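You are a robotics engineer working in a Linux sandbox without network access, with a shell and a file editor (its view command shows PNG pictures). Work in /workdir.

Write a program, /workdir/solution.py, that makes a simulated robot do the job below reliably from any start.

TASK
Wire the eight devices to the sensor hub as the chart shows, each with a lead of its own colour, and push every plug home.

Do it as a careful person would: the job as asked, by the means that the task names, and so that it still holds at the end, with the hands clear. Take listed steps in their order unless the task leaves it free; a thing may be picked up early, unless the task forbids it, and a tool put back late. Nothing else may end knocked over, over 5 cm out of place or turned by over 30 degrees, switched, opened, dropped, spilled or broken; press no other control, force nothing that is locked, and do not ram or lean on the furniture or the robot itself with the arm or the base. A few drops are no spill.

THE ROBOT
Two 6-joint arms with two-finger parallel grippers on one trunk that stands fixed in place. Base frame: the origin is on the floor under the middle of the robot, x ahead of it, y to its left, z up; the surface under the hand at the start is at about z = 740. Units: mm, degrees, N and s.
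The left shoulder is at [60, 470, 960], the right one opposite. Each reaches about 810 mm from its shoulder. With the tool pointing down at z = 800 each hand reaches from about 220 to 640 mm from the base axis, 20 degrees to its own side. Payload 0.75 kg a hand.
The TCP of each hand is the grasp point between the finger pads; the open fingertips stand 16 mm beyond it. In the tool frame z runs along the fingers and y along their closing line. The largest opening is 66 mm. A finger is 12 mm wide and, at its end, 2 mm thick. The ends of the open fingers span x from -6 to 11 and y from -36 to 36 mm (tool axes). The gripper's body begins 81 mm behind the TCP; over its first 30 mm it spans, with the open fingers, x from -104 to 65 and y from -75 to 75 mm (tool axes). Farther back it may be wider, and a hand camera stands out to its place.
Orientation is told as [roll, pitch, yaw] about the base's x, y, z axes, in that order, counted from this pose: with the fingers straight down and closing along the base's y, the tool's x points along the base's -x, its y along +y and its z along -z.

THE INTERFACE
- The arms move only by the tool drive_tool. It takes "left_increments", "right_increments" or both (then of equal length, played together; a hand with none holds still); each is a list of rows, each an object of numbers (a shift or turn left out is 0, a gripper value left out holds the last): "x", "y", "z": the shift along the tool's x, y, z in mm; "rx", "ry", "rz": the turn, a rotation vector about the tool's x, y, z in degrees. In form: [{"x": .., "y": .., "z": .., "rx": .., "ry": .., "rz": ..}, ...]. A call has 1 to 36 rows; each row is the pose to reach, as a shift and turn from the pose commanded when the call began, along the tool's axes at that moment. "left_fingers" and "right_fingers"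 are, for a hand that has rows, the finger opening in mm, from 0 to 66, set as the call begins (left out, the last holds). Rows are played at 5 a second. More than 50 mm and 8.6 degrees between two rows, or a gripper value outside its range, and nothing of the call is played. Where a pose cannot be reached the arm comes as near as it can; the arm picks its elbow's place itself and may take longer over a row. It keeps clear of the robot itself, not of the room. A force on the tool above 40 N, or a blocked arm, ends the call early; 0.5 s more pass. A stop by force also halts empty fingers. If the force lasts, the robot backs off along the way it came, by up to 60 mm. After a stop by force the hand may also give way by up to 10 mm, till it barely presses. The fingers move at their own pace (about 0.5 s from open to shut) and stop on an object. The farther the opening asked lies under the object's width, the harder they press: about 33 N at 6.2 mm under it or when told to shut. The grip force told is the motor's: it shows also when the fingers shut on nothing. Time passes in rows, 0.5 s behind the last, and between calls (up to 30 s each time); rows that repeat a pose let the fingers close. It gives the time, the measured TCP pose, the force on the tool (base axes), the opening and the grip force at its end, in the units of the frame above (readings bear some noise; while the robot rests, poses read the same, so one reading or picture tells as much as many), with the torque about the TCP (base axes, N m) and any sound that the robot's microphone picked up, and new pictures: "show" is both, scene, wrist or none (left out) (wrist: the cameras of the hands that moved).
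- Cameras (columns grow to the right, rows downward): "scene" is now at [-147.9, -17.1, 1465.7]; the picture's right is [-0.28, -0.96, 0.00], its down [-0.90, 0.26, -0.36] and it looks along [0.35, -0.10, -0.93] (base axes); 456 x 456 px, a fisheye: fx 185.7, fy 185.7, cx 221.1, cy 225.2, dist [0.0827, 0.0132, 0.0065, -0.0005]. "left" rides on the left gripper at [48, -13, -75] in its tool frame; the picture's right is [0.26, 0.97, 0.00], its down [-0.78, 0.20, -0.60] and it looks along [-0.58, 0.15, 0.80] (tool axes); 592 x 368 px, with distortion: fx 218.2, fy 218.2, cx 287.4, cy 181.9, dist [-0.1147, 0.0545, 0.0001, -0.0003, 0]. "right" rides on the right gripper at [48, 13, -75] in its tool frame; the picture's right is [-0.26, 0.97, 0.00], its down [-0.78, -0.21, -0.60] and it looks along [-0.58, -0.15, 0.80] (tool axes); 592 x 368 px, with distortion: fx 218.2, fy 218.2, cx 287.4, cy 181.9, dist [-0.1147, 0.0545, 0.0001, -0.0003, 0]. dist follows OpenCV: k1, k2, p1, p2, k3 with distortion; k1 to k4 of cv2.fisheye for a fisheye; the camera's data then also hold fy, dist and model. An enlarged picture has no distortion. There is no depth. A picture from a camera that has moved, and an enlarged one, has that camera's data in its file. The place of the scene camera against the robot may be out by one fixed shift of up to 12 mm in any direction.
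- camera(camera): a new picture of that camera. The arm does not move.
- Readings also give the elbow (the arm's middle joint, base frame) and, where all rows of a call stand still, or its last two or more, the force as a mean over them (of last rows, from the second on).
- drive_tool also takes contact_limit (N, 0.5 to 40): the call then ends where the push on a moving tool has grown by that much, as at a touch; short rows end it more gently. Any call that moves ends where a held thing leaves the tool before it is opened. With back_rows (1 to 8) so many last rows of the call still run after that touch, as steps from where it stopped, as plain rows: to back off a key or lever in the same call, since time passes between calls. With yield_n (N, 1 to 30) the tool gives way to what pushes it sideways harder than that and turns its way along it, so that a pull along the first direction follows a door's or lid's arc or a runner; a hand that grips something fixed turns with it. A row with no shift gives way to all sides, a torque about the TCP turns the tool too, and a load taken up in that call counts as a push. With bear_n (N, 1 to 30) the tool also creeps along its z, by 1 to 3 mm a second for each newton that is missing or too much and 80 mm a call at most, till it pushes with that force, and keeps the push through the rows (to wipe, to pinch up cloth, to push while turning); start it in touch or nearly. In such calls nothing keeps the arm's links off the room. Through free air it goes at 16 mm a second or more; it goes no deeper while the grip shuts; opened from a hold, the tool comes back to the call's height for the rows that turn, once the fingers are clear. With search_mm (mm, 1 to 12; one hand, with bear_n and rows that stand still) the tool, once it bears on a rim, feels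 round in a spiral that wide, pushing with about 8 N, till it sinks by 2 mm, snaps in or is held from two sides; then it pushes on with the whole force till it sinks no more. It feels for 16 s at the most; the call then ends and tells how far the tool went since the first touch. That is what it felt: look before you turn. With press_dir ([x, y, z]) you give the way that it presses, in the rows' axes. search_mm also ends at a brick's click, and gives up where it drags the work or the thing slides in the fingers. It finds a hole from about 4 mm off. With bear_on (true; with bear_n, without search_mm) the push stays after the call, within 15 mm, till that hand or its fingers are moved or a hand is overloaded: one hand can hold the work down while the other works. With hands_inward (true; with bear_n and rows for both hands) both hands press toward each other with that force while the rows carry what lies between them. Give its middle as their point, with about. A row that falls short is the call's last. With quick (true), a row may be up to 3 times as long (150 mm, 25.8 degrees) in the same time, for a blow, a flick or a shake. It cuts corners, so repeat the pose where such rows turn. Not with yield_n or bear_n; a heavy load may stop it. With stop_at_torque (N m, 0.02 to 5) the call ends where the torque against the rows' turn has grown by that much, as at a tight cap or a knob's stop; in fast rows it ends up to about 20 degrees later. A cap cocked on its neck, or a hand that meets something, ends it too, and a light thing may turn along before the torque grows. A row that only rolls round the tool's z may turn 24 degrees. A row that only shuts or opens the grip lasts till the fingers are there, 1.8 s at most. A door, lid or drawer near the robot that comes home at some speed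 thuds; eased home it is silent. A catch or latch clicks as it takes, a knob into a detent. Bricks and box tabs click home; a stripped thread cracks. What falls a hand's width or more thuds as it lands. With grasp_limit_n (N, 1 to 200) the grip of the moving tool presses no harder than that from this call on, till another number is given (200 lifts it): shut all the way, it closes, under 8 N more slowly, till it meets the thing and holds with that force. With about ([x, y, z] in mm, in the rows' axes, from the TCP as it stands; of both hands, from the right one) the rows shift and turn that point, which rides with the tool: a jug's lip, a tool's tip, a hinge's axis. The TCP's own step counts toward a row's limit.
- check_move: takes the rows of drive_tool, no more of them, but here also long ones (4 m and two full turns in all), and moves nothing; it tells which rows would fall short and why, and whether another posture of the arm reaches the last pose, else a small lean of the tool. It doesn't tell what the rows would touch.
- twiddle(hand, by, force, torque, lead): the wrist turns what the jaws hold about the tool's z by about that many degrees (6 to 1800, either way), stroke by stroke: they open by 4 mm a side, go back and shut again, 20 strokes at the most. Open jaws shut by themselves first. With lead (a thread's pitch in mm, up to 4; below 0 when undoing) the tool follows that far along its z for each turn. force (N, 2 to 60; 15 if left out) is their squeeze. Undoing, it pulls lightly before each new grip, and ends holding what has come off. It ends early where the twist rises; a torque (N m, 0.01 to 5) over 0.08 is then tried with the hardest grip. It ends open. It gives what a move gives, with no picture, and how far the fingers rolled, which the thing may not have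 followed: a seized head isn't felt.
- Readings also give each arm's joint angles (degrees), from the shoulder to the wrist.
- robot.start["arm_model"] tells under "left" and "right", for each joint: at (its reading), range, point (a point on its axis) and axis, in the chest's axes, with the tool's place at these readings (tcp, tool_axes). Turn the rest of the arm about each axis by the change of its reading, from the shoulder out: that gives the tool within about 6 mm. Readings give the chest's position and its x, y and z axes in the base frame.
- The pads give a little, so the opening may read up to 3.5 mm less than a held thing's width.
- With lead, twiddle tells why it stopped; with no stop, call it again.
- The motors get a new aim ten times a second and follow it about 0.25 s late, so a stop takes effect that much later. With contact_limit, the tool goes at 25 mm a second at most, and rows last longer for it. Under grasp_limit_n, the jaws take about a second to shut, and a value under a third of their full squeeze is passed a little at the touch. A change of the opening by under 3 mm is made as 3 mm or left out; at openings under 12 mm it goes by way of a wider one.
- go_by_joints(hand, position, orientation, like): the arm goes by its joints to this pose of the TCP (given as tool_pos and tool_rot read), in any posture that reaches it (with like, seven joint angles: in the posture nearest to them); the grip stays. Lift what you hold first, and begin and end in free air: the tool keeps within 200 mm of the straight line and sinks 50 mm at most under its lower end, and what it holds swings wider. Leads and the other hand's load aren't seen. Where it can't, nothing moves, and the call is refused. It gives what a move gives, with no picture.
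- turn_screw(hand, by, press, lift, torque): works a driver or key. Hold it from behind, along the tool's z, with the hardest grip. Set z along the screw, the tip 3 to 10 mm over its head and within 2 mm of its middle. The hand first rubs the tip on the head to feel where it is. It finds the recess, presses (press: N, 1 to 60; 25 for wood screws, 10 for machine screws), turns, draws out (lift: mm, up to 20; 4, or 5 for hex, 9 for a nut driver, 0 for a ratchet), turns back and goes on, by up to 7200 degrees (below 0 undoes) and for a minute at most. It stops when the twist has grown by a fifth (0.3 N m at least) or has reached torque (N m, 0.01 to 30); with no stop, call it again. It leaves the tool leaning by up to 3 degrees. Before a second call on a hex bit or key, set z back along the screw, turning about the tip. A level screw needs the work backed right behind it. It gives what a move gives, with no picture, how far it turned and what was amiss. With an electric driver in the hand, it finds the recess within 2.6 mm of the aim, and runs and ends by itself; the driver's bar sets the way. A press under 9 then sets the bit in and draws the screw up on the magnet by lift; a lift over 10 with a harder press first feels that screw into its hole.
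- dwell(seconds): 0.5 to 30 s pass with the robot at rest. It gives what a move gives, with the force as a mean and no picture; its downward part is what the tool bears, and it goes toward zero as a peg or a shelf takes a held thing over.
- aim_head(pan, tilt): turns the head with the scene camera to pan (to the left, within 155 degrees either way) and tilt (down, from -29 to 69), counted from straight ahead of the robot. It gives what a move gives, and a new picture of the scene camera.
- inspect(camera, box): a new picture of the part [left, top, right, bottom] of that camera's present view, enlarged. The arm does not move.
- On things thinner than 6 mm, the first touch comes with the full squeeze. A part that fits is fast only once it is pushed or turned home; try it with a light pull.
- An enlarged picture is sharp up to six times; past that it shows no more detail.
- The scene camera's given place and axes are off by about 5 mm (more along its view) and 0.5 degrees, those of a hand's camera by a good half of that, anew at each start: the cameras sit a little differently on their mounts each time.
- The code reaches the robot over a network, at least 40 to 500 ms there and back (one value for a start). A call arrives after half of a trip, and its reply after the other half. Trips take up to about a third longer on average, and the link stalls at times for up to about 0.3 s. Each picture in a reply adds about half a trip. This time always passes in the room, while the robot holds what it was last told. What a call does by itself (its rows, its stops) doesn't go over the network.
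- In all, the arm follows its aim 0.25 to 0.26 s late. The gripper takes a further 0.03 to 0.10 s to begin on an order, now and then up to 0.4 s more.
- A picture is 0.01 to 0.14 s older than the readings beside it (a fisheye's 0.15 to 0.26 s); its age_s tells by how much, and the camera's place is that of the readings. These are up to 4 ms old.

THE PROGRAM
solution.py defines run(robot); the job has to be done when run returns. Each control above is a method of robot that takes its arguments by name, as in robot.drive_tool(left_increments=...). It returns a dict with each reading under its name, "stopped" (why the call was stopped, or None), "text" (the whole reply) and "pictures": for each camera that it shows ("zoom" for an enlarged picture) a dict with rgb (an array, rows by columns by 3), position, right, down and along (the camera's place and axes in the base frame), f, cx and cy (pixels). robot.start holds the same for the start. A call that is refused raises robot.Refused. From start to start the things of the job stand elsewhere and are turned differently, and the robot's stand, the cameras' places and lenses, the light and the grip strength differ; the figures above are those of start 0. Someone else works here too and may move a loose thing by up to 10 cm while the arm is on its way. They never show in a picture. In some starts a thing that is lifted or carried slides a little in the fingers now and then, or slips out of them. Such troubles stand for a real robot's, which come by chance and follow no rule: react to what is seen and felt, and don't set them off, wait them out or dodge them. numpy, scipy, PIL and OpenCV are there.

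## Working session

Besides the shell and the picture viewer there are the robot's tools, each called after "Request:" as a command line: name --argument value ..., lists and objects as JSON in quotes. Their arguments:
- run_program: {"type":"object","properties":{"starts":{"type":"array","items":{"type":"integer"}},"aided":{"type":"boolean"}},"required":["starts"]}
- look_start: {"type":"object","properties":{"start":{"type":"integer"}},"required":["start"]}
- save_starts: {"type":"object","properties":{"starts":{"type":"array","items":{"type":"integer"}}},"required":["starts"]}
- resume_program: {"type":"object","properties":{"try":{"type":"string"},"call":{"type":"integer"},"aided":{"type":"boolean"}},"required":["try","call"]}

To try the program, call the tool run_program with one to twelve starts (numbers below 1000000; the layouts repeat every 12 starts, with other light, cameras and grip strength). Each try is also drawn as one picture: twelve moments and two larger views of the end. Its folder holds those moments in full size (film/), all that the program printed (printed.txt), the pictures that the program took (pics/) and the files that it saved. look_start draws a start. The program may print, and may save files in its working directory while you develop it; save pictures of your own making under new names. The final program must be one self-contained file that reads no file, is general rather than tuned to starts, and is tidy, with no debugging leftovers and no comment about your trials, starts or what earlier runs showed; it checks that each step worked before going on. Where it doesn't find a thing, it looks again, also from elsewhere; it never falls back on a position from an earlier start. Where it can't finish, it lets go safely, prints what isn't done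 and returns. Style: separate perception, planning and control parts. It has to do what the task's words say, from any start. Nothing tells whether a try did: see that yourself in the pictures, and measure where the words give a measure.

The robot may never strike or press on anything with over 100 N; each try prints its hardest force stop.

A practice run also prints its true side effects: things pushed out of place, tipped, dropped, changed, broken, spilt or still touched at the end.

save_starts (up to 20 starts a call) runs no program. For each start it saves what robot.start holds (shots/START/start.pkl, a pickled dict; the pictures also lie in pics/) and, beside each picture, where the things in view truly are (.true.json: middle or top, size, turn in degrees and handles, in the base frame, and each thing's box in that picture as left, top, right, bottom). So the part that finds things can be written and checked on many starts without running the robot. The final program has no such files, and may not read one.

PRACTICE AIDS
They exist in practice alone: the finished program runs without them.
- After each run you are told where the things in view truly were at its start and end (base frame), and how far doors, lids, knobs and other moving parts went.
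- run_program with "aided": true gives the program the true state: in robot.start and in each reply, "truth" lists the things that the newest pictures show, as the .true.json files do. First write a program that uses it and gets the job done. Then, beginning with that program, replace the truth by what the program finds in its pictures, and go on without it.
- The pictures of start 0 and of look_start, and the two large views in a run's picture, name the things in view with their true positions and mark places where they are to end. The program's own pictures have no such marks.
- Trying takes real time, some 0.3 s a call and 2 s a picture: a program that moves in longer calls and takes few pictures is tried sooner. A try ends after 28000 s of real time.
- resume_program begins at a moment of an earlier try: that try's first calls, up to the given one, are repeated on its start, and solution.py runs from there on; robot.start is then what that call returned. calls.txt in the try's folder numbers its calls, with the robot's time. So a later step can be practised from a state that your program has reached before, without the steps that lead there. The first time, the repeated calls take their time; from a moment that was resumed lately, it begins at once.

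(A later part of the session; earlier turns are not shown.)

```bash
cd /workdir; ls -la --time-style=full-iso runs/017_start22 | head -20; grep -h MODE runs/017_start*/out.txt; grep -v "move\|leads" runs/017_start19/out.txt | cut -c1-170 | head -90
```

```text
total 38596
drwxr-xr-x  4 agent agent     4096 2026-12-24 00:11:46.961179437 +0000 .
drwxr-xr-x 39 agent agent     4096 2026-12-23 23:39:09.885267327 +0000 ..
-rw-r--r--  1 agent agent    14879 1970-01-01 00:00:00.000000000 +0000 calls.txt
-rw-r--r--  1 agent agent 38467287 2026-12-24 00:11:10.649181068 +0000 data.pkl
drwxr-xr-x  2 agent agent     4096 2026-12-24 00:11:46.905179440 +0000 film
-rw-r--r--  1 agent agent   858434 1970-01-01 00:00:00.000000000 +0000 film.png
-rw-r--r--  1 agent agent    62214 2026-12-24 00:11:10.649181068 +0000 out.txt
drwxr-xr-x  2 agent agent    12288 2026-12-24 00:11:07.069773519 +0000 pics
-rw-r--r--  1 agent agent      947 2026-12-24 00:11:10.621181069 +0000 printed.txt
-rw-r--r--  1 agent agent    69992 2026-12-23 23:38:36.694154829 +0000 solution.py
48 79s MODE hub
48 64s MODE device
48 65s MODE hub
48 69s MODE hub
48 76s MODE hub
48 68s MODE device
48 80s MODE device
48 67s MODE hub
28 37s calibrated [13, 16, 10, 14, 24, 28, 12, 10] [-0.2  -0.43  0.43  1.99  0.39 -0.6  -0.    0.25 -0.34  0.01 -0.14  0.   -1.26 -0.96 -2.02 -0.23  0.1   0.1   4.05 -7.5
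45 64s calibrated [12, 14, 9, 15, 23, 27, 13, 9] [ 0.53  0.53 -0.78 -2.72 -1.2  -4.01 -0.   -0.04  0.03 -0.5   0.46 -0.    1.68  1.7  -2.74 -0.03  0.24  0.07 -9.78 -7.47 
48 64s MODE device
48 64s PICK left grey (-52,59,7 h-19 s0.79) lean 25 roll 0 0 cost 0.0
50 73s   fit [1.87 0.08 0.29] [ 0.79  2.39 -0.22] z 7.7 score 0.82
55 80s   width 13.5
55 80s SEAT 195.0
57 83s   fit [0.03 0.6  0.63] [-0.   -0.16  0.35] z 42.8 score 0.78
57 83s   hole [0.42 0.98] tip [-14.22  -1.3    1.07]
61 89s     press 9 tip [  5.21 195.52  42.68] goal [  5.   195.42  42.98] F [-16.8   6.5   0.4]
62 91s     press 16 tip [  6.87 195.68  42.65] goal [  8.   195.42  42.98] F [-23.1   3.8   0.1]
63 92s     press 18 tip [  7.29 195.72  42.59] goal [  8.   195.42  42.98] F [-23.2   2.8   1. ]
64 92s    ! ['heard: snap'] None
64 92s     press 20 tip [ 11.66 195.8   42.81] goal [  9.   195.42  42.98] F [-23.9   2.8  -2. ]
67 97s SEATED
71 100s PICK left grey (-58,22,7 h-30 s0.81) lean 28 roll 0 0 cost 0.5
73 108s   fit [-0.71  1.34  0.04] [1.29 2.35 0.03] z 7.5 score 0.80
78 115s   width 13.5
78 115s SEAT 126.0
80 118s   fit [-0.56  0.34  0.62] [-0.   -0.07  0.28] z 42.8 score 0.78
80 118s   hole [0.06 0.89] tip [-15.65   0.87   0.99]
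83 122s     press 9 tip [  5.07 126.06  42.8 ] goal [  5.   126.06  42.89] F [-16.1   8.1   0.7]
84 124s     press 16 tip [  7.72 126.13  42.52] goal [  8.   126.06  42.89] F [-28.9  10.8   3.5]
85 125s    ! ['heard: snap'] None
85 125s     press 18 tip [ 11.52 126.36  42.4 ] goal [  8.   126.06  42.89] F [-25.8   6.2  -1.6]
88 129s SEATED
92 132s PICK right grey (-82,-72,7 h-10 s0.83) lean 25 roll 0 0 cost 0.0
94 140s   fit [2.64 0.41 0.1 ] [0.06 0.36 0.12] z 7.6 score 0.79
99 148s   width 13.2
99 148s SEAT -195.0
101 151s   fit [-0.05  0.57  0.24] [-0.   -0.18  0.57] z 39.4 score 0.68
101 151s   hole [0.24 1.07] tip [-16.84   2.04  -2.39]
104 155s     press 9 tip [   4.85 -195.09   43.  ] goal [   5.   -194.76   43.07] F [-16.9  -4.1  -0.8]
105 157s     press 16 tip [   7.96 -194.73   42.88] goal [   8.   -194.76   43.07] F [-20.9  -2.3  -0.1]
106 158s     press 18 tip [   8.16 -194.67   42.88] goal [   8.   -194.76   43.07] F [-23.5  -1.2  -0.9]
107 159s    ! ['heard: snap'] None
107 159s     press 20 tip [  11.78 -194.82   43.05] goal [   9.   -194.76   43.07] F [-22.9  -1.   -4.2]
110 163s SEATED
114 166s PICK right grey (-48,-30,7 h30 s0.82) lean 28 roll 0 35 cost 2.8
116 174s   fit [-0.22  0.37  0.09] [ 0.95 -1.71  0.01] z 7.5 score 0.76
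121 181s   width 13.5
121 181s SEAT 54.0
123 184s   fit [-0.29  1.44  0.53] [-0.01 -0.48  0.61] z 43.2 score 0.74
123 184s   hole [-0.63  1.14] tip [-13.81  -0.11   1.43]
127 190s     press 9 tip [ 4.87 53.86 42.41] goal [ 5.   53.37 43.14] F [-12.4  -0.6   1.9]
128 191s     press 16 tip [ 7.54 54.01 42.53] goal [ 8.   53.37 43.14] F [-25.3  -7.3  -1. ]
129 192s    ! [] stopped in row 2 (right hand): the arm was blocked; the commanded pose is now the measured one
129 192s TROUBLE the right arm was stopped (stopped in row 2 (right hand): the arm was blocked; the commanded pose is now the measured one)
130 193s LAY (-48,-29,8 h28 s0.82)
140 206s PICK right yellow (-128,-163,7 h-0 s0.88) lean 25 roll 0 0 cost 0.0
142 213s   fit [1.45 2.57 0.26] [-0.02  1.61  0.16] z 7.7 score 0.81
147 220s   width 13.2
147 220s SEAT -265.0
149 223s   fit [0.54 0.69 0.33] [-0.01 -0.06  0.96] z 43.6 score 0.73
149 223s   hole [0.53 1.46] tip [-17.74   0.     2.1 ]
152 228s     press 9 tip [   6.34 -264.62   42.28] goal [   5.   -264.47   43.46] F [-13.3  -1.7   1.4]
153 229s     press 16 tip [   8.96 -264.89   41.95] goal [   8.   -264.47   43.46] F [-26.1  -3.8   2.1]
154 230s    ! ['heard: snap'] None
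154 230s     press 18 tip [  11.25 -264.49   42.2 ] goal [   8.   -264.47   43.46] F [-22.4   0.   -2.1]
157 235s SEATED
161 237s PICK right yellow (-98,-116,7 h41 s0.85) lean 22 roll 0 0 cost 0.1
163 245s   fit [0.57 2.5  0.31] [-1.7   1.85 -0.11] z 7.8 score 0.78
168 251s   width 13.5
168 251s SEAT -126.0
170 255s   fit [-0.06  1.11 -0.31] [-0.    0.27 -0.39] z 41.1 score 0.76
170 255s   hole [0.68 1.14] tip [-19.68   2.75  -1.11]
173 259s     press 9 tip [   6.58 -125.02   42.04] goal [   5.   -125.32   43.14] F [-12.   -0.2   0.6]
174 261s     press 16 tip [   8.17 -124.97   42.12] goal [   8.   -125.32   43.14] F [-25.4  -4.6   1.8]
175 262s    ! ['heard: snap'] None
175 262s     press 18 tip [  12.3  -124.73   42.16] goal [   8.   -125.32   43.14] F [-20.4  -2.2  -3. ]
178 266s SEATED
182 269s PICK left yellow (-54,164,7 h-11 s0.87) lean 25 roll 0 0 cost 0.0
184 276s   fit [-0.08 -0.29  0.35] [-0.41 -1.94 -0.41] z 7.8 score 0.78
189 283s   width 13.5
189 283s SEAT 265.0
191 286s   fit [0.4  0.29 0.08] [-0.   -0.36  0.59] z 43.3 score 0.76
191 286s   hole [0.34 0.82] tip [-15.43  -2.86   1.54]
195 292s     press 9 tip [  4.29 265.24  42.22] goal [  5.   265.34  42.82] F [-17.1   3.6   0.5]
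196 293s     press 16 tip [  7.1  265.2   41.96] goal [  8.   265.34  42.82] F [-21.8   2.4  -0.2]
197 294s     press 18 tip [  7.38 265.25  42.01] goal [  8.   265.34  42.82] F [-23.4   2.   -0.6]
198 295s     press 20 tip [  7.76 265.36  41.96] goal [  9.   265.34  42.82] F [-28.4   3.8  -0.7]
199 296s    ! ['heard: snap'] None
199 296s     press 22 tip [ 11.74 265.52  42.41] goal [  9.   265.34  42.82] F [-23.4   0.7  -2.4]
202 301s SEATED
206 303s PICK left yellow (-26,160,7 h-11 s0.77) lean 32 roll 0 -35 cost 7.4
208 312s   fit [ 0.29 -1.34  0.38] [-0.99 -4.33 -0.15] z 7.8 score 0.81
213 319s   width 13.0
213 319s SEAT -18.0
215 323s   fit [0.9  1.11 0.3 ] [-0.    0.41  0.3 ] z 42.4 score 0.74
215 323s   hole [1.   0.11] tip [-14.64   2.07   0.29]
```

```bash
cd /workdir; ls; ls src dev runs; wc -l src/*; cat dev/mk.sh
```

```text
dev
pics
runs
shots
solution.py
src
start0
dev:
a1.py
a10.py
a2.py
a3.py
a4.py
a5.py
a6.py
a7.py
a8.py
a9.py
base.py
cam.py
ctl.py
draw.py
e1.py
e2.py
kin.py
mk.sh
mock.py
mont.py
rec.py
show.py
t1.py
t2.py
t3.py
t4.py
t5.py
t6.py
t7.py
t8.py
t9.py
v1.py

runs:
002_start1
003_start0
004_start0
004_start1
004_start10
004_start11
004_start2
004_start3
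004_start4
004_start5
004_start6
004_start7
004_start8
004_start9
005_start0
006_start0
007_start0
008_start0
009_start0
010_start0
011_start0
012_start0
013_start0
014_start0
015_start13
015_start14
015_start15
015_start16
016_start17
017_start18
017_start19
017_start20
017_start21
017_start22
017_start23
017_start24
017_start25

src:
00_head.py
10_geometry.py
15_arm.py
20_rack.py
25_leads.py
28_close.py
30_plan.py
40_control.py
50_job.py
   42 src/00_head.py
  179 src/10_geometry.py
  102 src/15_arm.py
  173 src/20_rack.py
  266 src/25_leads.py
  140 src/28_close.py
  143 src/30_plan.py
  335 src/40_control.py
   66 src/50_job.py
 1446 total
#!/bin/bash
# mk.sh [extra files]: builds solution.py (and /tmp/sol.py for offline tests)
cd /workdir; cat src/*.py > /tmp/sol.py; cat src/*.py "$@" > solution.py
```

```bash
cd /workdir; cat src/00_head.py src/10_geometry.py src/15_arm.py
```

```text
"""Wires the eight devices to the sensor hub as the chart shows.

Lengths are in mm, angles in degrees, poses are 4x4 matrices. Unless said otherwise,
places are in the rack frame, which the head camera finds anew in every run: its origin
lies on the table under the middle of the rack's face, x points into the rack, z up.
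"""
import copy
import itertools
import math
from dataclasses import dataclass

import cv2
import numpy as np
from scipy import ndimage
from scipy.optimize import least_squares, linear_sum_assignment
from scipy.spatial import cKDTree
from scipy.spatial.transform import Rotation

# Dimensions of the equipment.
TABLE_Z = 740.0
SOCKET_Z = 42.0
DEVICE_Y = (405.0, 335.0, 265.0, 195.0, -195.0, -265.0, -335.0, -405.0)
PORT_Y = tuple(126.0 - 36.0 * k for k in range(8))
HOLE_RADIUS = 5.05
RING_RADIUS = 10.5

# A plug's outline as (place along its axis from the middle, radius); the tip is last.
PLUG_OUTLINE = np.array([(-27.5, 3.0), (-16.6, 5.1), (-16.5, 6.0), (-15.0, 7.45), (6.3, 7.45),
                         (6.5, 7.2), (17.5, 7.2), (17.6, 4.3), (27.5, 4.3)])
PLUG_HALF = 27.5
PLUG_RADIUS = 7.45
SEAT_DEPTH = 10.0
CABLE_RADIUS = 2.2
CABLE_LENGTH = 408.0

X, Y, Z = np.eye(3)


class Trouble(Exception):
    """A step did not work out."""


# ======================================================================================
# Geometry
# ======================================================================================

def turn(vector):
    """Rotation matrix of a rotation vector in degrees."""
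    return cv2.Rodrigues(np.radians(np.asarray(vector, float)))[0]


def turn_vector(matrix):
    return Rotation.from_matrix(matrix).as_rotvec(degrees=True)


def pose(position=(0, 0, 0), rotation=np.eye(3)):
    result = np.eye(4)
    result[:3, :3], result[:3, 3] = rotation, position
    return result


def small_pose(values):
    """Pose of three shifts and a rotation vector."""
    return pose(values[:3], turn(values[3:6]))


def inverse(frame):
    return pose(-frame[:3, :3].T @ frame[:3, 3], frame[:3, :3].T)


def apply(frame, points):
    return np.asarray(points, float) @ frame[:3, :3].T + frame[:3, 3]


def shifted(frame, shift):
    return pose(frame[:3, 3] + shift, frame[:3, :3])


def difference(goal, frame):
    """Shift and rotation vector that lead from a pose to the goal."""
    return np.r_[goal[:3, 3] - frame[:3, 3], turn_vector(goal[:3, :3] @ frame[:3, :3].T)]


def unit(vectors):
    return vectors / np.maximum(np.linalg.norm(vectors, axis=-1, keepdims=True), 1e-9)


def wrap(angle):
    return (angle + 180.0) % 360.0 - 180.0


def direction(heading):
    angle = np.radians(heading)
    return np.stack([np.cos(angle), np.sin(angle), 0.0 * angle], -1)


FINGERS_DOWN = np.diag([-1.0, 1.0, -1.0])


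def tool_rotation(heading=0.0, lean=0.0, roll=0.0):
    """Fingers down, leaning towards the heading and rolled about it."""
    return turn(heading * Z) @ turn(roll * X) @ turn(-lean * Y) @ FINGERS_DOWN


class Grid:
    """A raster on a plane: pixel (row, column) lies at corner + row * down + column * right."""

    def __init__(self, corner, down, right, shape):
        self.corner, self.down, self.right = (np.array(v, float) for v in (corner, down, right))
        self.shape = tuple(int(round(n)) for n in shape)

    @classmethod
    def upright(cls, y, z, half_width, half_height, step, x=0.0):
        """On a plane parallel to the rack's face, as seen from the robot."""
        return cls((x, y + half_width, z + half_height), -step * Z, -step * Y,
                   (2 * half_height / step + 1, 2 * half_width / step + 1))

    @classmethod
    def level(cls, x, y, half_depth, half_width, step, z):
        """On a level plane, as seen from above."""
        return cls((x + half_depth, y + half_width, z), -step * X, -step * Y,
                   (2 * half_depth / step + 1, 2 * half_width / step + 1))

    def point(self, row, column):
        return self.corner + np.multiply.outer(row, self.down) + np.multiply.outer(column, self.right)

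    def points(self):
        return self.point(*np.indices(self.shape))

    def pixel(self, points):
        offset = np.asarray(points) - self.corner
        return tuple(offset @ axis / (axis @ axis) for axis in (self.down, self.right))


class View:
    """A picture with the lens and the pose of its camera."""

    def __init__(self, picture):
        self.rgb = np.asarray(picture['rgb'])
        self.focal = np.array([picture['f'], picture.get('fy', picture['f'])], float)
        self.centre = np.array([picture['cx'], picture['cy']], float)
        self.model, self.dist = picture.get('model'), picture.get('dist')
        axes = np.array([picture['right'], picture['down'], picture['along']], float).T
        self.pose = pose(picture['position'], Rotation.from_matrix(axes).as_matrix())

    @property
    def eye(self):
        return self.pose[:3, 3]

    def moved(self, frame):
        view = copy.copy(self)
        view.pose = frame @ self.pose
        return view

    def project(self, points):
        local = apply(inverse(self.pose), points)
        flat = local[..., :2] / np.maximum(local[..., 2:], 1e-3)
        square = (flat ** 2).sum(-1, keepdims=True)
        if self.model == 'fisheye':
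            angle = np.arctan(np.sqrt(square))
            bent = angle * np.polyval([*self.dist[3::-1], 1.0], angle ** 2)
            flat = unit(flat) * bent
        elif self.dist is not None:
            k1, k2, p1, p2, k3 = self.dist
            square = np.minimum(square, 4.0)
            skew = np.array([p2, p1])
            flat = flat * (np.polyval([k3, k2, k1, 1.0], square) + 2 * flat @ skew[:, None]) + square * skew
        return flat * self.focal + self.centre

    def rays(self, pixels):
        """Directions of sight in an enlarged picture, which has no distortion."""
        flat = (np.asarray(pixels, float) - self.centre) / self.focal
        return unit(np.concatenate([flat, np.ones_like(flat[..., :1])], -1) @ self.pose[:3, :3].T)

    def contains(self, pixels, margin=2):
        return ((pixels > margin) & (pixels < np.array(self.rgb.shape[1::-1]) - 1 - margin)).all(-1)

    def sample(self, points):
        """Colours at a raster of points, and which of them are in the picture."""
        pixels = self.project(points).astype(np.float32)
        return cv2.remap(self.rgb, pixels, None, cv2.INTER_CUBIC), self.contains(pixels)


def mosaic(views, grid):
    """The pictures laid onto a grid, later ones on top, and which part of it they cover."""
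    points = grid.points()
    image, seen = np.zeros(grid.shape + (3,), np.uint8), np.zeros(grid.shape, bool)
    for view in views:
        colours, inside = view.sample(points)
        image[inside] = colours[inside]
        seen |= inside
    return image, seen


def peak(scores):
    """Row and column of the maximum to a fraction of a pixel, and its score (0 at the border)."""
    row, column = np.unravel_index(scores.argmax(), scores.shape)
    if not (0 < row < scores.shape[0] - 1 and 0 < column < scores.shape[1] - 1):
        return row, column, 0.0

    def vertex(before, top, after):
        return (after - before) / (2 * (2 * top - before - after) + 1e-9)

    return (row + vertex(*scores[row - 1:row + 2, column]),
            column + vertex(*scores[row, column - 1:column + 2]), float(scores[row, column]))


def tone(image):
    """Brightness, compressed so that dark and light parts show alike contrast."""
    return np.sqrt(0.3 * image.max(-1) + 0.7 * image.min(-1) + 4.0).astype(np.float32)


def yellowness(colours):
    red, green, blue = np.moveaxis(np.asarray(colours, np.float32), -1, 0)
    return (np.minimum(red, 1.3 * green) - blue) / (red + 10.0)


def colour_name(colours):
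    return 'yellow' if np.median(yellowness(colours)) > 0.4 else 'grey'


class Kinematics:
    """An arm's six joints as its readings tell them, in the base frame."""

    def __init__(self, model, chest):
        self.used = [j for j, axis in enumerate(model['axis']) if np.any(axis)]
        self.home, self.limits = (np.array(model[key], float)[self.used] for key in ('at', 'range'))
        self.points = apply(chest, np.array(model['point'])[self.used])
        self.axes = unit(np.array(model['axis'], float)[self.used]) @ chest[:3, :3].T
        axes = Rotation.from_matrix(np.array(model['tool_axes']).T).as_matrix()
        self.tool = chest @ pose(model['tcp'], axes)

    def chain(self, joints):
        """The tool's pose, and a point and the axis of each joint."""
        frame, points, axes = np.eye(4), [], []
        for point, axis, angle in zip(self.points, self.axes, joints - self.home):
            points.append(apply(frame, point))
            axes.append(frame[:3, :3] @ axis)
            rotation = turn(axis * angle)
            frame = frame @ pose(point - rotation @ point, rotation)
        return frame @ self.tool, np.array(points), np.array(axes)

    def forward(self, joints):
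        return self.chain(joints)[0]

    def jacobian(self, joints):
        """Shift and turn of the tool for a degree of each joint."""
        tool, points, axes = self.chain(joints)
        return np.c_[np.radians(np.cross(axes, tool[:3, 3] - points)), axes].T

    def solve(self, goal, joints):
        """The joint angles near the given ones that reach the goal, or None."""
        for _ in range(80):
            step = np.linalg.solve(self.jacobian(joints), difference(goal, self.forward(joints)))
            largest = np.abs(step).max()
            joints = joints + step * min(1.0, 10.0 / max(largest, 1e-9))
            if largest < 1e-3:
                return joints
        return None

    def loads(self, joints):
        """The lever with which the weight beyond each joint turns it, as a part of the upper arm's length."""
        tool, points, axes = self.chain(joints)
        hand = apply(tool, (0, 0, -110))
        middles = np.array([hand, (points[2] + hand) / 2, (points[3] + hand) / 2, hand, hand, hand])
        return (np.cross(middles - points, -Z) * axes).sum(1) / np.linalg.norm(self.points[2] - self.points[1])


class Calibration:
    """Where a hand truly is in the rack frame for given joint readings.

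    The readings are out by an offset and a sag of each joint. These, the camera's seat on
    the hand and the place of the base are fitted to what the hand's camera sees of the rack.
    """
    SPREAD = np.r_[[2.0] * 6, [1.0] * 6, [3.0] * 3, [0.3] * 3, 12, 12, 1.0, 0.1, 0.1, 1.0]

    def __init__(self, kinematics, base, mount):
        self.kinematics, self.given_base, self.given_mount = kinematics, base, mount
        self.sights = []
        self._set(np.zeros(len(self.SPREAD)))

    def _set(self, values):
        self.values, self.offset, self.sag = values, values[:6], values[6:12]
        self.mount = self.given_mount @ small_pose(values[12:18])
        self.base = small_pose(values[18:]) @ self.given_base

    def _errors(self, joints):
        return self.offset + self.sag * self.kinematics.loads(joints)

    def tool(self, joints):
        return self.base @ self.kinematics.forward(joints + self._errors(joints))

    def joints(self, tool, near):
        """The joint readings at which the hand has this true pose, or None."""
        true = self.kinematics.solve(inverse(self.base) @ tool, near + self._errors(near))
        return None if true is None else true - self._errors(true - self._errors(true))

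    def posture(self, tool):
        """For a tool pose: the distance from shoulder to wrist, the wrist's bend and its downward part."""
        _, shoulder, elbow, _, wrist, _ = self.kinematics.points
        upper, lower = np.linalg.norm(elbow - shoulder), np.linalg.norm(wrist - elbow)
        span = apply(tool @ inverse(self.kinematics.tool), wrist) - apply(self.base, shoulder)
        reach, outward = np.linalg.norm(span), unit(span)
        up = unit(Z - outward * outward[2])
        cos = min((lower ** 2 + reach ** 2 - upper ** 2) / (2 * lower * reach), 1.0)
        sin = math.sqrt(1 - cos ** 2)
        along, below = tool[:3, 2] @ (cos * outward - sin * up), tool[:3, 2] @ (-sin * outward - cos * up)
        return reach, math.degrees(math.acos(along)), math.degrees(math.atan2(below, along))

    def place(self, view, joints):
        """The view of the hand's camera at these joint readings, in the rack frame."""
        given = self.kinematics.forward(joints) @ self.given_mount
        return view.moved(self.tool(joints) @ self.mount @ inverse(given))

    def fit(self):
        def errors(values):
            self._set(values)
            misses = [(self.place(v, q).project(p) - uv).ravel() / 0.6 for v, q, p, uv in self.sights]
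            return np.concatenate(misses + [values / self.SPREAD])

        self._set(least_squares(errors, self.values, loss='soft_l1', x_scale=self.SPREAD).x)
```

```bash
cd /workdir; cat src/30_plan.py
```

```text
# ======================================================================================
# Planning
# ======================================================================================

OPENING = 24.0


def hand_points(opening):
    """Points on the two fingers and on the front corners of the gripper's body, in the tool frame."""
    fingers = [(across * (6.5 + 0.33 * t), side * (opening / 2 + out * (2 + 0.3 * t)), 16 - t)
               for t in range(0, 71, 5) for across in (-1, -0.5, 0, 0.5, 1) for side in (-1, 1) for out in (0, 1)]
    return np.array(fingers + [(-97, -21, -90), (-97, 21, -90)])


def hits_rack(points):
    x, _, z = points.T
    return bool((((x > -6) & (z < 100)) | ((x > 8) & (z < 160))).any())


def backed(tool, distance):
    """The pose so far back along the fingers."""
    return shifted(tool, -distance * tool[:3, 2])


def holding(held, tip, heading=0.0, roll=0.0):
    """The tool's pose at which a held plug, given in the tool frame, is level and has its tip at this point."""
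    rotation = tool_rotation(heading, math.degrees(math.atan2(held.axis[2], -held.axis[0])), roll)
    return pose(tip - rotation @ held.at(PLUG_HALF), rotation)


@dataclass
class Grip:
    """Which arm takes a plug, how its fingers lean, and their roll at the table and at the socket."""
    arm: object
    lean: float
    roll: float
    socket_roll: float = 0.0
    cost: float = 0.0

    def held(self):
        """Where the plug will sit in the tool frame."""
        lean = math.radians(self.lean)
        rotation = tool_rotation(0, self.lean)
        height = 16 * math.cos(lean) + 10 * math.sin(lean) + 0.24 * abs(self.roll) - PLUG_RADIUS
        return Plug(np.array([height * math.tan(lean) + 1.5, 0, -height]) @ rotation, X @ rotation)

    def on(self, plug):
        """The tool's pose for taking this plug from the table."""
        middle = np.r_[plug.centre[:2], PLUG_RADIUS]
        return holding(self.held(), middle + PLUG_HALF * direction(plug.heading), plug.heading, self.roll)


def strain(arm, tool, longest):
    """How awkward a pose is: a stretched arm is imprecise and a straight wrist is singular."""
    reach, bend, side = arm.calibration.posture(tool)
    if reach > longest or bend < 7 or bend > 105 or (side < -1 and bend < 20):
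        return np.inf
    return (max(reach - longest + 50, 0) / 22) ** 2 + (max(17 - bend, 0) / 4) ** 2 + (max(-side, 0) / 3) ** 2


def crowding(tool, leads, target):
    """How much the open fingers would touch of the rack and of other plugs."""
    points = apply(tool, hand_points(OPENING))
    if hits_rack(points):
        return np.inf
    cost, along = 0.0, np.linspace(-PLUG_HALF, PLUG_HALF - 1, 19)
    for plug in (plug for lead in leads for plug in lead.plugs if plug is not target):
        if np.linalg.norm(plug.centre - tool[:3, 3]) < 90:
            gap = (np.linalg.norm(points[:, None] - plug.at(along), axis=2) - plug_radius(along)).min()
            cost += max(2 - gap, 0) * (0.3 if plug.socket is None else np.inf if gap < -1 else 3.0)
    return cost


def grips(arms, plug, leads, leans):
    """The ways in which a loose plug can be taken."""
    for arm, lean, roll in itertools.product(arms, leans, (0, 8)):
        grip = Grip(arm, lean, -arm.sign * roll)
        tool = grip.on(plug)
        grip.cost = strain(arm, tool, 586) + (roll / 6) ** 2
        if np.isfinite(grip.cost):
            grip.cost += crowding(tool, leads, plug)
        if np.isfinite(grip.cost):
            yield grip


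def best_grip(arms, plug, socket, leads):
    """The best grip with which one arm both takes the plug and seats it, or None."""
    options = []
    for grip in grips(arms, plug, leads, (16, 19, 22, 25, 28, 32, 36)):
        for roll in (0, 8, 16, 23, 29, 35):
            tool = holding(grip.held(), socket_point(socket) + SEAT_DEPTH * X, roll=-grip.arm.sign * roll)
            cost = grip.cost + strain(grip.arm, tool, 570) + (roll / 25) ** 2 + ((grip.lean - 24) / 8) ** 2
            options.append(Grip(grip.arm, grip.lean, grip.roll, -grip.arm.sign * roll, cost))
    return min((grip for grip in options if np.isfinite(grip.cost)), key=lambda grip: grip.cost, default=None)


def assign_links(leads, links):
    """Gives each link the lead of its colour that lies in the same order from left to right."""
    for colour in {link.colour for link in links}:
        mine = sorted((lead for lead in leads if lead.colour == colour), key=lambda lead: sum(p.centre[1] for p in lead.plugs))
        for lead, link in zip(mine, sorted((link for link in links if link.colour == colour), key=lambda link: link.device)):
            lead.link = link


def open_ends(lead):
    """(plug, socket) for each end of a lead that is still to be seated."""
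    taken = [plug.socket for plug in lead.plugs]
    sockets = sorted(y for y in (lead.link.device, lead.link.port) if y not in taken)
    return list(zip(sorted(lead.loose(), key=lambda plug: plug.centre[1]), sockets))


def end_rank(plug, socket):
    return -abs(plug.centre[1] - socket)


def next_step(arms, leads):
    """The lead, plug, socket and grip to go on with, or None."""
    def rank(lead):
        return lead.failures, len(lead.loose()), abs(lead.link.device), abs(lead.link.device - lead.link.port)

    for lead in sorted((lead for lead in leads if lead.loose()), key=rank):
        for plug, socket in sorted(open_ends(lead), key=lambda end: end_rank(*end)):
            grip = plug.score and best_grip(arms, plug, socket, leads)
            if grip:
                return lead, plug, socket, grip
    return None


class HoleSearch:
    """Where a hole may lie, relative to where it seems to be, after tries that missed it."""

    def __init__(self):
        self.offsets = np.moveaxis(np.mgrid[-4:4.1:0.2, -4:4.1:0.2], 0, -1)
        self.belief = (1 + ((self.offsets / (1.3, 1.8)) ** 2).sum(-1)) ** -2

    def missed(self, offset):
        self.belief *= 1 - 0.85 * np.exp(-((self.offsets - offset) ** 2).sum(-1) ** 2)

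    def best(self):
        chance = ndimage.gaussian_filter(self.belief, 3.5)
        return self.offsets[np.unravel_index(chance.argmax(), chance.shape)]
```

```bash
cd /workdir; cat src/40_control.py src/50_job.py
```

```text
# ======================================================================================
# Control: the arms and the head
# ======================================================================================

def between(start, goal, pace, turn_pace=7.0):
    """Poses on the straight way from start to goal, ending with the goal."""
    change = difference(goal, start)
    count = max(1, math.ceil(np.linalg.norm(change[:3]) / pace), math.ceil(np.linalg.norm(change[3:]) / turn_pace))
    return [pose(start[:3, 3] + change[:3] * k / count, turn(change[3:] * k / count) @ start[:3, :3])
            for k in range(1, count + 1)]


class Stopped(Trouble):
    """The robot ended a move early."""


class Joints:
    """Commands that make up for the sag, the friction and the softness of an arm's joints."""
    SAG = np.array([0, 0.7, 0.25, 0, 0, 0])
    FRICTION = np.array([0.23, 0.15, 0.07, 0, 0, 0])
    LOADED_FRICTION = np.array([0, 0.55, 0.55, 0, 0, 0])
    STIFFNESS = np.array([1.2, 4.6, 4.5, 1.0, 2.3, 0.6])

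    def __init__(self, kinematics):
        self.kinematics = kinematics
        self.trim, self.sense, self.last = np.zeros(6), np.zeros(6), None

    def slacken(self, joints):
        """Takes it that the arm rests here, with no joint pulling either way."""
        self.sense, self.last = np.zeros(6), joints + self.trim

    def follow(self, joints):
        """Notes which way each joint turns to get here."""
        motion = joints + self.trim - self.last
        turning = np.abs(motion) > 0.02
        self.sense = np.where(turning, np.sign(motion), self.sense)
        self.last = self.last + motion * turning

    def command(self, joints, force=np.zeros(3), point=np.zeros(3)):
        """The pose to command for these joint angles and for a force on a point, in the base frame."""
        loads = self.kinematics.loads(joints)
        _, points, axes = self.kinematics.chain(joints)
        torques = (np.cross(point - points, force) * axes).sum(1) / 1000
        friction = self.FRICTION + self.LOADED_FRICTION * np.abs(loads)
        return self.kinematics.forward(joints + self.trim - self.SAG * loads + self.sense * friction + torques / self.STIFFNESS)

    def learn(self, joints, miss):
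        """Trims the first three joints by most of what the tool missed its goal by."""
        error = np.linalg.solve(self.kinematics.jacobian(joints)[:3, :3], miss)
        self.trim[:3] = np.clip(self.trim[:3] + 0.7 * np.clip(error, -0.8, 0.8), -1.5, 1.5)


class Arm:
    """One arm with its gripper and camera, moved by true poses in the rack frame."""

    def __init__(self, robot, side):
        start = robot.start
        self.robot, self.side, self.sign = robot, side, 1 if side == 'left' else -1
        self.kinematics = Kinematics(start['arm_model'][side], pose(start['chest position'], np.transpose(start['chest axes'])))
        self._read(start)
        self.motors = Joints(self.kinematics)
        self.motors.slacken(self.joints)
        self.aim, self.aim_known, self.snapped = self.reading, False, False
        self.wide_view = View(start['pictures'][side])
        self.calibration = Calibration(self.kinematics, np.eye(4), inverse(self.reading) @ self.wide_view.pose)
        self.rest = pose((200, 470 * self.sign, 1000), FINGERS_DOWN)

    def _read(self, reply):
        rotation = Rotation.from_euler('xyz', reply[f'{self.side}_tool_rot'], degrees=True).as_matrix()
        self.reading = pose(reply[f'{self.side}_tool_pos'], rotation @ FINGERS_DOWN)
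        told = np.array(reply[f'{self.side}_joint angles'], float)[self.kinematics.used]
        exact = self.kinematics.solve(self.reading, told)
        self.joints = told if exact is None or np.abs(exact - told).max() > 3 else exact
        self.width = reply[f'{self.side}_gripper_width']

    @property
    def tool(self):
        return self.calibration.tool(self.joints)

    def _drive(self, aims, fingers=None):
        options = {} if fingers is None else {f'{self.side}_fingers': float(fingers)}
        for first in range(0, len(aims), 36):
            part = aims[first:first + 36]
            rows = [dict(zip(('x', 'y', 'z', 'rx', 'ry', 'rz'), difference(inverse(self.aim) @ aim, np.eye(4)).tolist()))
                    for aim in part]
            reply = self.robot.drive_tool(**{f'{self.side}_increments': rows}, **options)
            self._read(reply)
            self.snapped |= 'snap' in reply['text']
            self.aim, options = part[-1], {}
            if reply['stopped']:
                self.aim, self.aim_known = self.reading, False
                self.motors.slacken(self.joints)
                raise Stopped(f'the {self.side} arm was stopped ({reply["stopped"]})')

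    def _joints_at(self, tool, near):
        joints = self.calibration.joints(tool, near)
        if joints is None or (joints < self.kinematics.limits[:, 0]).any() or (joints > self.kinematics.limits[:, 1]).any():
            raise Trouble(f'the {self.side} arm cannot reach a pose')
        self.motors.follow(joints)
        return joints

    def move(self, *goals, pace=40.0, fingers=None, hold=1, learn=False):
        """Goes through the goals in straight lines; gives the shift by which it missed the last.

        A move that is to learn from that miss has to end gently and in free air.
        """
        joints, tool, aims = self.joints, self.tool, [self.aim]
        for goal in goals:
            for waypoint in between(tool, goal, 30.0, 10.0):
                joints = self._joints_at(waypoint, joints)
            aims += between(aims[-1], self.motors.command(joints), pace)
            tool = goal
        self._drive(aims[1:] + aims[-1:] * hold, fingers)
        miss = tool[:3, 3] - self.tool[:3, 3]
        if learn:
            self.motors.learn(joints, miss @ self.calibration.base[:3, :3])
        return miss

    def press(self, steps, point):
        """Plays (pose, force) steps: a point of the tool frame pushes into the rack with that force."""
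        to_base, aims = inverse(self.calibration.base), [self.aim]
        for tool, force in steps:
            joints = self._joints_at(tool, self.joints)
            aims += between(aims[-1], self.motors.command(joints, force * to_base[:3, 0], apply(to_base @ tool, point)), 40.0)
        self._drive(aims[1:] + aims[-1:])

    def relax(self, fingers=None):
        """Stays where it is without pushing any way."""
        self.motors.slacken(self.joints)
        aims = between(self.aim, self.motors.command(self.joints), 20.0, 3.0)
        self._drive(aims + aims[-1:], fingers)

    def set_fingers(self, width):
        self._drive([self.aim] * 3, width)

    def park(self):
        """Goes to rest beside the table, out of the head camera's way."""
        if self.aim is not self.rest:
            self._drive(between(self.aim, self.rest, 45.0, 8.0))
        if not self.aim_known:
            like = self.kinematics.solve(self.rest, self.joints)
            self._read(self.robot.go_by_joints(hand=self.side, position=self.rest[:3, 3].tolist(), orientation=[0, 0, 0],
                                               like=np.insert(like, 2, 0.0).tolist()))
        self.aim, self.aim_known = self.rest, True
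        self.motors.slacken(self.joints)

    def picture(self):
        """The whole picture of the hand's camera, as the readings place it."""
        return View(self.robot.camera(camera=self.side)['pictures'][self.side])

    def look(self, points, margin):
        """An enlarged view of these points of the rack frame."""
        wide = copy.copy(self.wide_view)
        wide.pose = self.tool @ self.calibration.mount
        return self.calibration.place(enlarge(self.robot, self.side, wide, points, margin), self.joints)


def enlarge(robot, camera, wide, points, margin):
    """An enlarged picture of what a camera's wide view shows of the points."""
    pixels, size = wide.project(points).reshape(-1, 2), np.array(wide.rgb.shape[1::-1])
    low, high = np.clip(pixels.min(0) - margin, 0, size - 20), np.clip(pixels.max(0) + margin, 20, size)
    return View(robot.inspect(camera=camera, box=[int(v) for v in (*low, *high)])['pictures']['zoom'])


class Head:
    """The head camera, which keeps its aim once it has found the rack."""
    AIMS = ((0, 50), (0, 42), (15, 50), (-15, 50), (0, 58))

    def __init__(self, robot):
        self.robot, self.wide, self.frame = robot, None, None

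    def look(self, points, margin=4):
        return enlarge(self.robot, 'scene', self.wide.moved(self.frame), points, margin).moved(self.frame)

    def find_rack(self, pan, tilt):
        """Aims the head and fixes the rack frame; gives the Face and the links of the chart."""
        self.wide = View(self.robot.aim_head(pan=pan, tilt=tilt)['pictures']['scene'])
        rough = find_hub(enlarge(self.robot, 'scene', self.wide, [(450, 350, 740), (680, -350, 840), (680, 350, 840)], 4))
        if rough is None:
            raise Trouble('the hub is not in view')
        self.frame = inverse(rough)
        views = [self.look([(0, y + dy, z) for dy in (-165, 165) for z in (20, 110)]) for y in (290, -290, 0)]
        views = [view.moved(rough) for view in views]
        self.frame = fit_head(views, rough)
        if self.frame is None:
            raise Trouble('the sockets are not in view')
        views = [view.moved(self.frame) for view in views]
        chart = [self.look([(CHART_X, y + dy, z) for dy in (-160, 160) for z in (160, 310)]) for y in (150, -150)]
        return Face(views), read_chart(chart + views)

    def base(self):
        """The robot's base frame in the rack frame, roughly."""
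        rack = inverse(self.frame)
        return inverse(pose((*rack[:2, 3], TABLE_Z), turn(turn_vector(rack[:3, :3]) * Z)))

    def table(self):
        return TableMap([self.look([(x, y + dy, 0) for x in (-325, 0) for dy in (-175, 175)], 1) for y in (345, -345, 0)])


# ======================================================================================
# Control: handling the plugs
# ======================================================================================

class Hand:
    """What one arm does with plugs."""
    CARRY_Z = 78.0
    SIGHTING_POSES = ((-110, 380, 120, 0, 22, 0), (-75, 240, 100, -25, 25, 0), (-55, 170, 90, 0, 25, 0),
                      (-130, 60, 90, -15, 28, 0), (-65, 10, 100, 0, 25, 33), (-100, 150, 160, 0, 25, 20),
                      (-115, 230, 90, 20, 22, 0), (-60, 340, 95, 0, 22, 0))

    def __init__(self, arm):
        self.arm, self.held = arm, None

    def calibrate(self, face, base):
        """Looks at the rack from several poses to learn where the hand truly is."""
        arm, sign = self.arm, self.arm.sign
        arm.calibration = calibration = Calibration(arm.kinematics, base, arm.calibration.given_mount)
        for x, y, z, heading, lean, roll in self.SIGHTING_POSES:
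            tool = pose((x, sign * y, z), tool_rotation(sign * heading, lean, -sign * roll))
            while calibration.posture(tool)[0] > 565:
                tool = shifted(tool, 10 * sign * Y)
            arm.move(tool, hold=2)
            view = arm.picture()
            matches = face.match(calibration.place(view, arm.joints))
            if matches:
                calibration.sights.append((view, arm.joints, *matches))
                calibration.fit()
        arm.park()
        if len(calibration.sights) < 4:
            raise Trouble(f'the {arm.side} hand does not see the rack')

    def holds_plug(self):
        return self.held is not None and 11.5 < self.arm.width < 16.5

    def _look_at(self, plug, margin, *others):
        ends = plug.at(np.array([-31.0, 30.0]))
        return self.arm.look([*(ends + 8 * Y), *(ends - 8 * Y), *others], margin)

    def pick(self, plug, colour, grip):
        """Finds the plug from close by, takes it and lifts it."""
        arm = self.arm
        tool = grip.on(plug)
        arm.move(backed(tool, 110), backed(tool, 70), backed(tool, 58), fingers=OPENING, hold=2, learn=True)
        view = self._look_at(plug, 16)
        seen = fit_plug(view, plug, Z, (4, 4, 1.5, 5, 2), 7)
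        if seen.score < 0.55 or colour_name(bilinear(view.rgb, view.project(seen.at(np.arange(-24.0, 0))))) != colour:
            raise Trouble('a plug is not where it was seen')
        plug.centre, plug.axis = seen.centre, seen.axis
        tool = grip.on(plug)
        arm.move(backed(tool, 30), backed(tool, 20), learn=True)
        for height in (8, 0):
            if arm.move(backed(tool, height))[2] < -4.5:
                raise Trouble('the fingers landed on something')
        held = plug.moved(inverse(arm.tool))
        self.held = Plug(held.centre * (1, 0, 1), unit(held.axis * (1, 0, 1)))
        arm.set_fingers(0)
        if not self.holds_plug():
            self.held = None
            raise Trouble('the fingers missed a plug')
        arm.move(backed(tool, 15), backed(tool, (self.CARRY_Z - PLUG_RADIUS) / -tool[2, 2]), pace=20)

    def _tip(self):
        return apply(self.arm.tool, self.held.at(PLUG_HALF))

    def _carry(self, *goals):
        """Draws the lifted plug clear of the rack and takes it through the goals."""
        clear = shifted(self.arm.tool, min(-55 - self._tip()[0], 0) * X)
        self.arm.move(clear, *goals, pace=25, hold=2, learn=True)
        if not self.holds_plug():
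            raise Trouble('a plug slipped out of the fingers')

    def _sight(self, socket):
        """Measures the held plug anew; gives the hole's offset as the hand sees it."""
        tool = self.arm.tool
        guess = self.held.moved(tool)
        view = self._look_at(guess, 5, socket_point(socket) + 10 * Z)
        up = np.cross(guess.axis, tool[:3, 1])
        seen = fit_plug(view, guess, up, (2.5, 1, 1.2, 1, 2), 3)
        if seen.score < 0.6:
            seen = max(seen, fit_plug(view, guess, up, (6, 1, 4, 1, 7), 10), key=lambda plug: plug.score)
        if seen.score > 0.45:
            self.held = seen.moved(inverse(tool))
        hole = find_hole(view, socket, self.held.moved(tool))
        return np.zeros(2) if hole is None else hole

    def seat(self, socket, roll):
        """Brings the held plug to the socket, finds the hole, pushes the plug home and lets go."""
        arm, search = self.arm, HoleSearch()

        def at(depth, offset=(0, 0)):
            return holding(self.held, socket_point(socket) + (depth, *offset), roll=roll)

        self._carry(at(-55, (0, self.CARRY_Z - SOCKET_Z)), at(-34, (0, 4)), at(-24), at(-16))
        for _ in range(8):
            hole = self._sight(socket)
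            aim = hole + search.best()
            for depth in (-9, -5, -2.5):
                if np.abs(arm.move(at(depth, aim), learn=True)[1:]).max() < 0.5 and depth > -9:
                    break
            arm.snapped = False
            arm.press([(at(depth, aim), force) for depth, force in ((0, 0), (2.5, 0), (2.5, 0), (2.5, 0), (3, 3), (4, 6), (5, 9))],
                      self.held.at(PLUG_HALF))
            reached = self._tip() - socket_point(socket)
            if reached[0] < 3:
                search.missed(reached[1:] - hole)
            elif self._push_home(lambda depth: at(depth, aim)):
                return self.let_go()
            arm.relax()
            arm.move(at(-22, aim), at(-15, aim), learn=True)
        raise Trouble('a plug does not go into its socket')

    def _push_home(self, at):
        arm = self.arm
        for steps in (((6, 12), (7, 14), (8, 16)), ((8, 18),), ((9, 20),), ((9, 22),), ((9, 24),)):
            if not arm.snapped:
                arm.press([(at(depth), force) for depth, force in steps], self.held.at(PLUG_HALF))
        return arm.snapped

    def let_go(self):
        """Opens the fingers a little and draws them away."""
        arm = self.arm
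        arm.relax()
        arm.set_fingers(21 if self.held else OPENING)
        self.held = None
        arm.move(backed(arm.tool, 20), backed(arm.tool, 70), pace=20)

    def lay(self, place, grip):
        """Lays the held plug down on the table and lets go."""
        arm = self.arm
        tool = holding(self.held, np.r_[place.at(PLUG_HALF)[:2], PLUG_RADIUS + 1.5], place.heading, grip.roll)
        self._carry(backed(tool, 75), backed(tool, 25), backed(tool, 12))
        arm.move(tool)
        self.let_go()


# ======================================================================================
# The job
# ======================================================================================

class Job:
    MOST_FAILURES = 10

    def __init__(self, robot):
        self.robot, self.head = robot, Head(robot)
        self.arms = [Arm(robot, side) for side in ('left', 'right')]
        self.hands = {arm: Hand(arm) for arm in self.arms}
        self.links, self.leads = [], []

    def prepare(self):
        for arm in self.arms:
            arm.park()
        face, self.links = self.head.find_rack(*Head.AIMS[0])
        for hand in self.hands.values():
            hand.calibrate(face, self.head.base())
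        table = self.head.table()
        for colour in table.plugs:
            self.leads += LeadFinder(table, colour).discover(sum(link.colour == colour for link in self.links))
        assign_links(self.leads, self.links)

    def survey(self):
        table = self.head.table()
        for colour in table.plugs:
            leads = [lead for lead in self.leads if lead.colour == colour and lead.loose()]
            if leads:
                LeadFinder(table, colour).update(leads)

    def wire(self, lead, plug, socket, grip):
        hand = self.hands[grip.arm]
        try:
            hand.pick(plug, lead.colour, grip)
            lead.roam = 50.0
            hand.seat(socket, grip.socket_roll)
            lead.plugs[lead.plugs.index(plug)] = Plug.seated(socket)
        except Trouble as trouble:
            print(f'Trying again: {trouble}.')
            lead.failures += 1
            lead.roam = 50.0
            if hand.holds_plug():
                grip.arm.move(shifted(grip.arm.tool, -30 * X), shifted(grip.arm.tool, (-40, 0, 35)))
                hand.lay(plug, grip)
            else:
                hand.held = None
                hand.let_go()
        grip.arm.park()

    def work(self):
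        while sum(lead.failures for lead in self.leads) < self.MOST_FAILURES:
            step = next_step(self.arms, self.leads)
            if step is None:
                return
            self.wire(*step)
            self.survey()


def run(robot):
    job = Job(robot)
    job.prepare()
    job.work()
    for lead in job.leads:
        if lead.loose():
            print(f'Not done: {lead.link}.')
```

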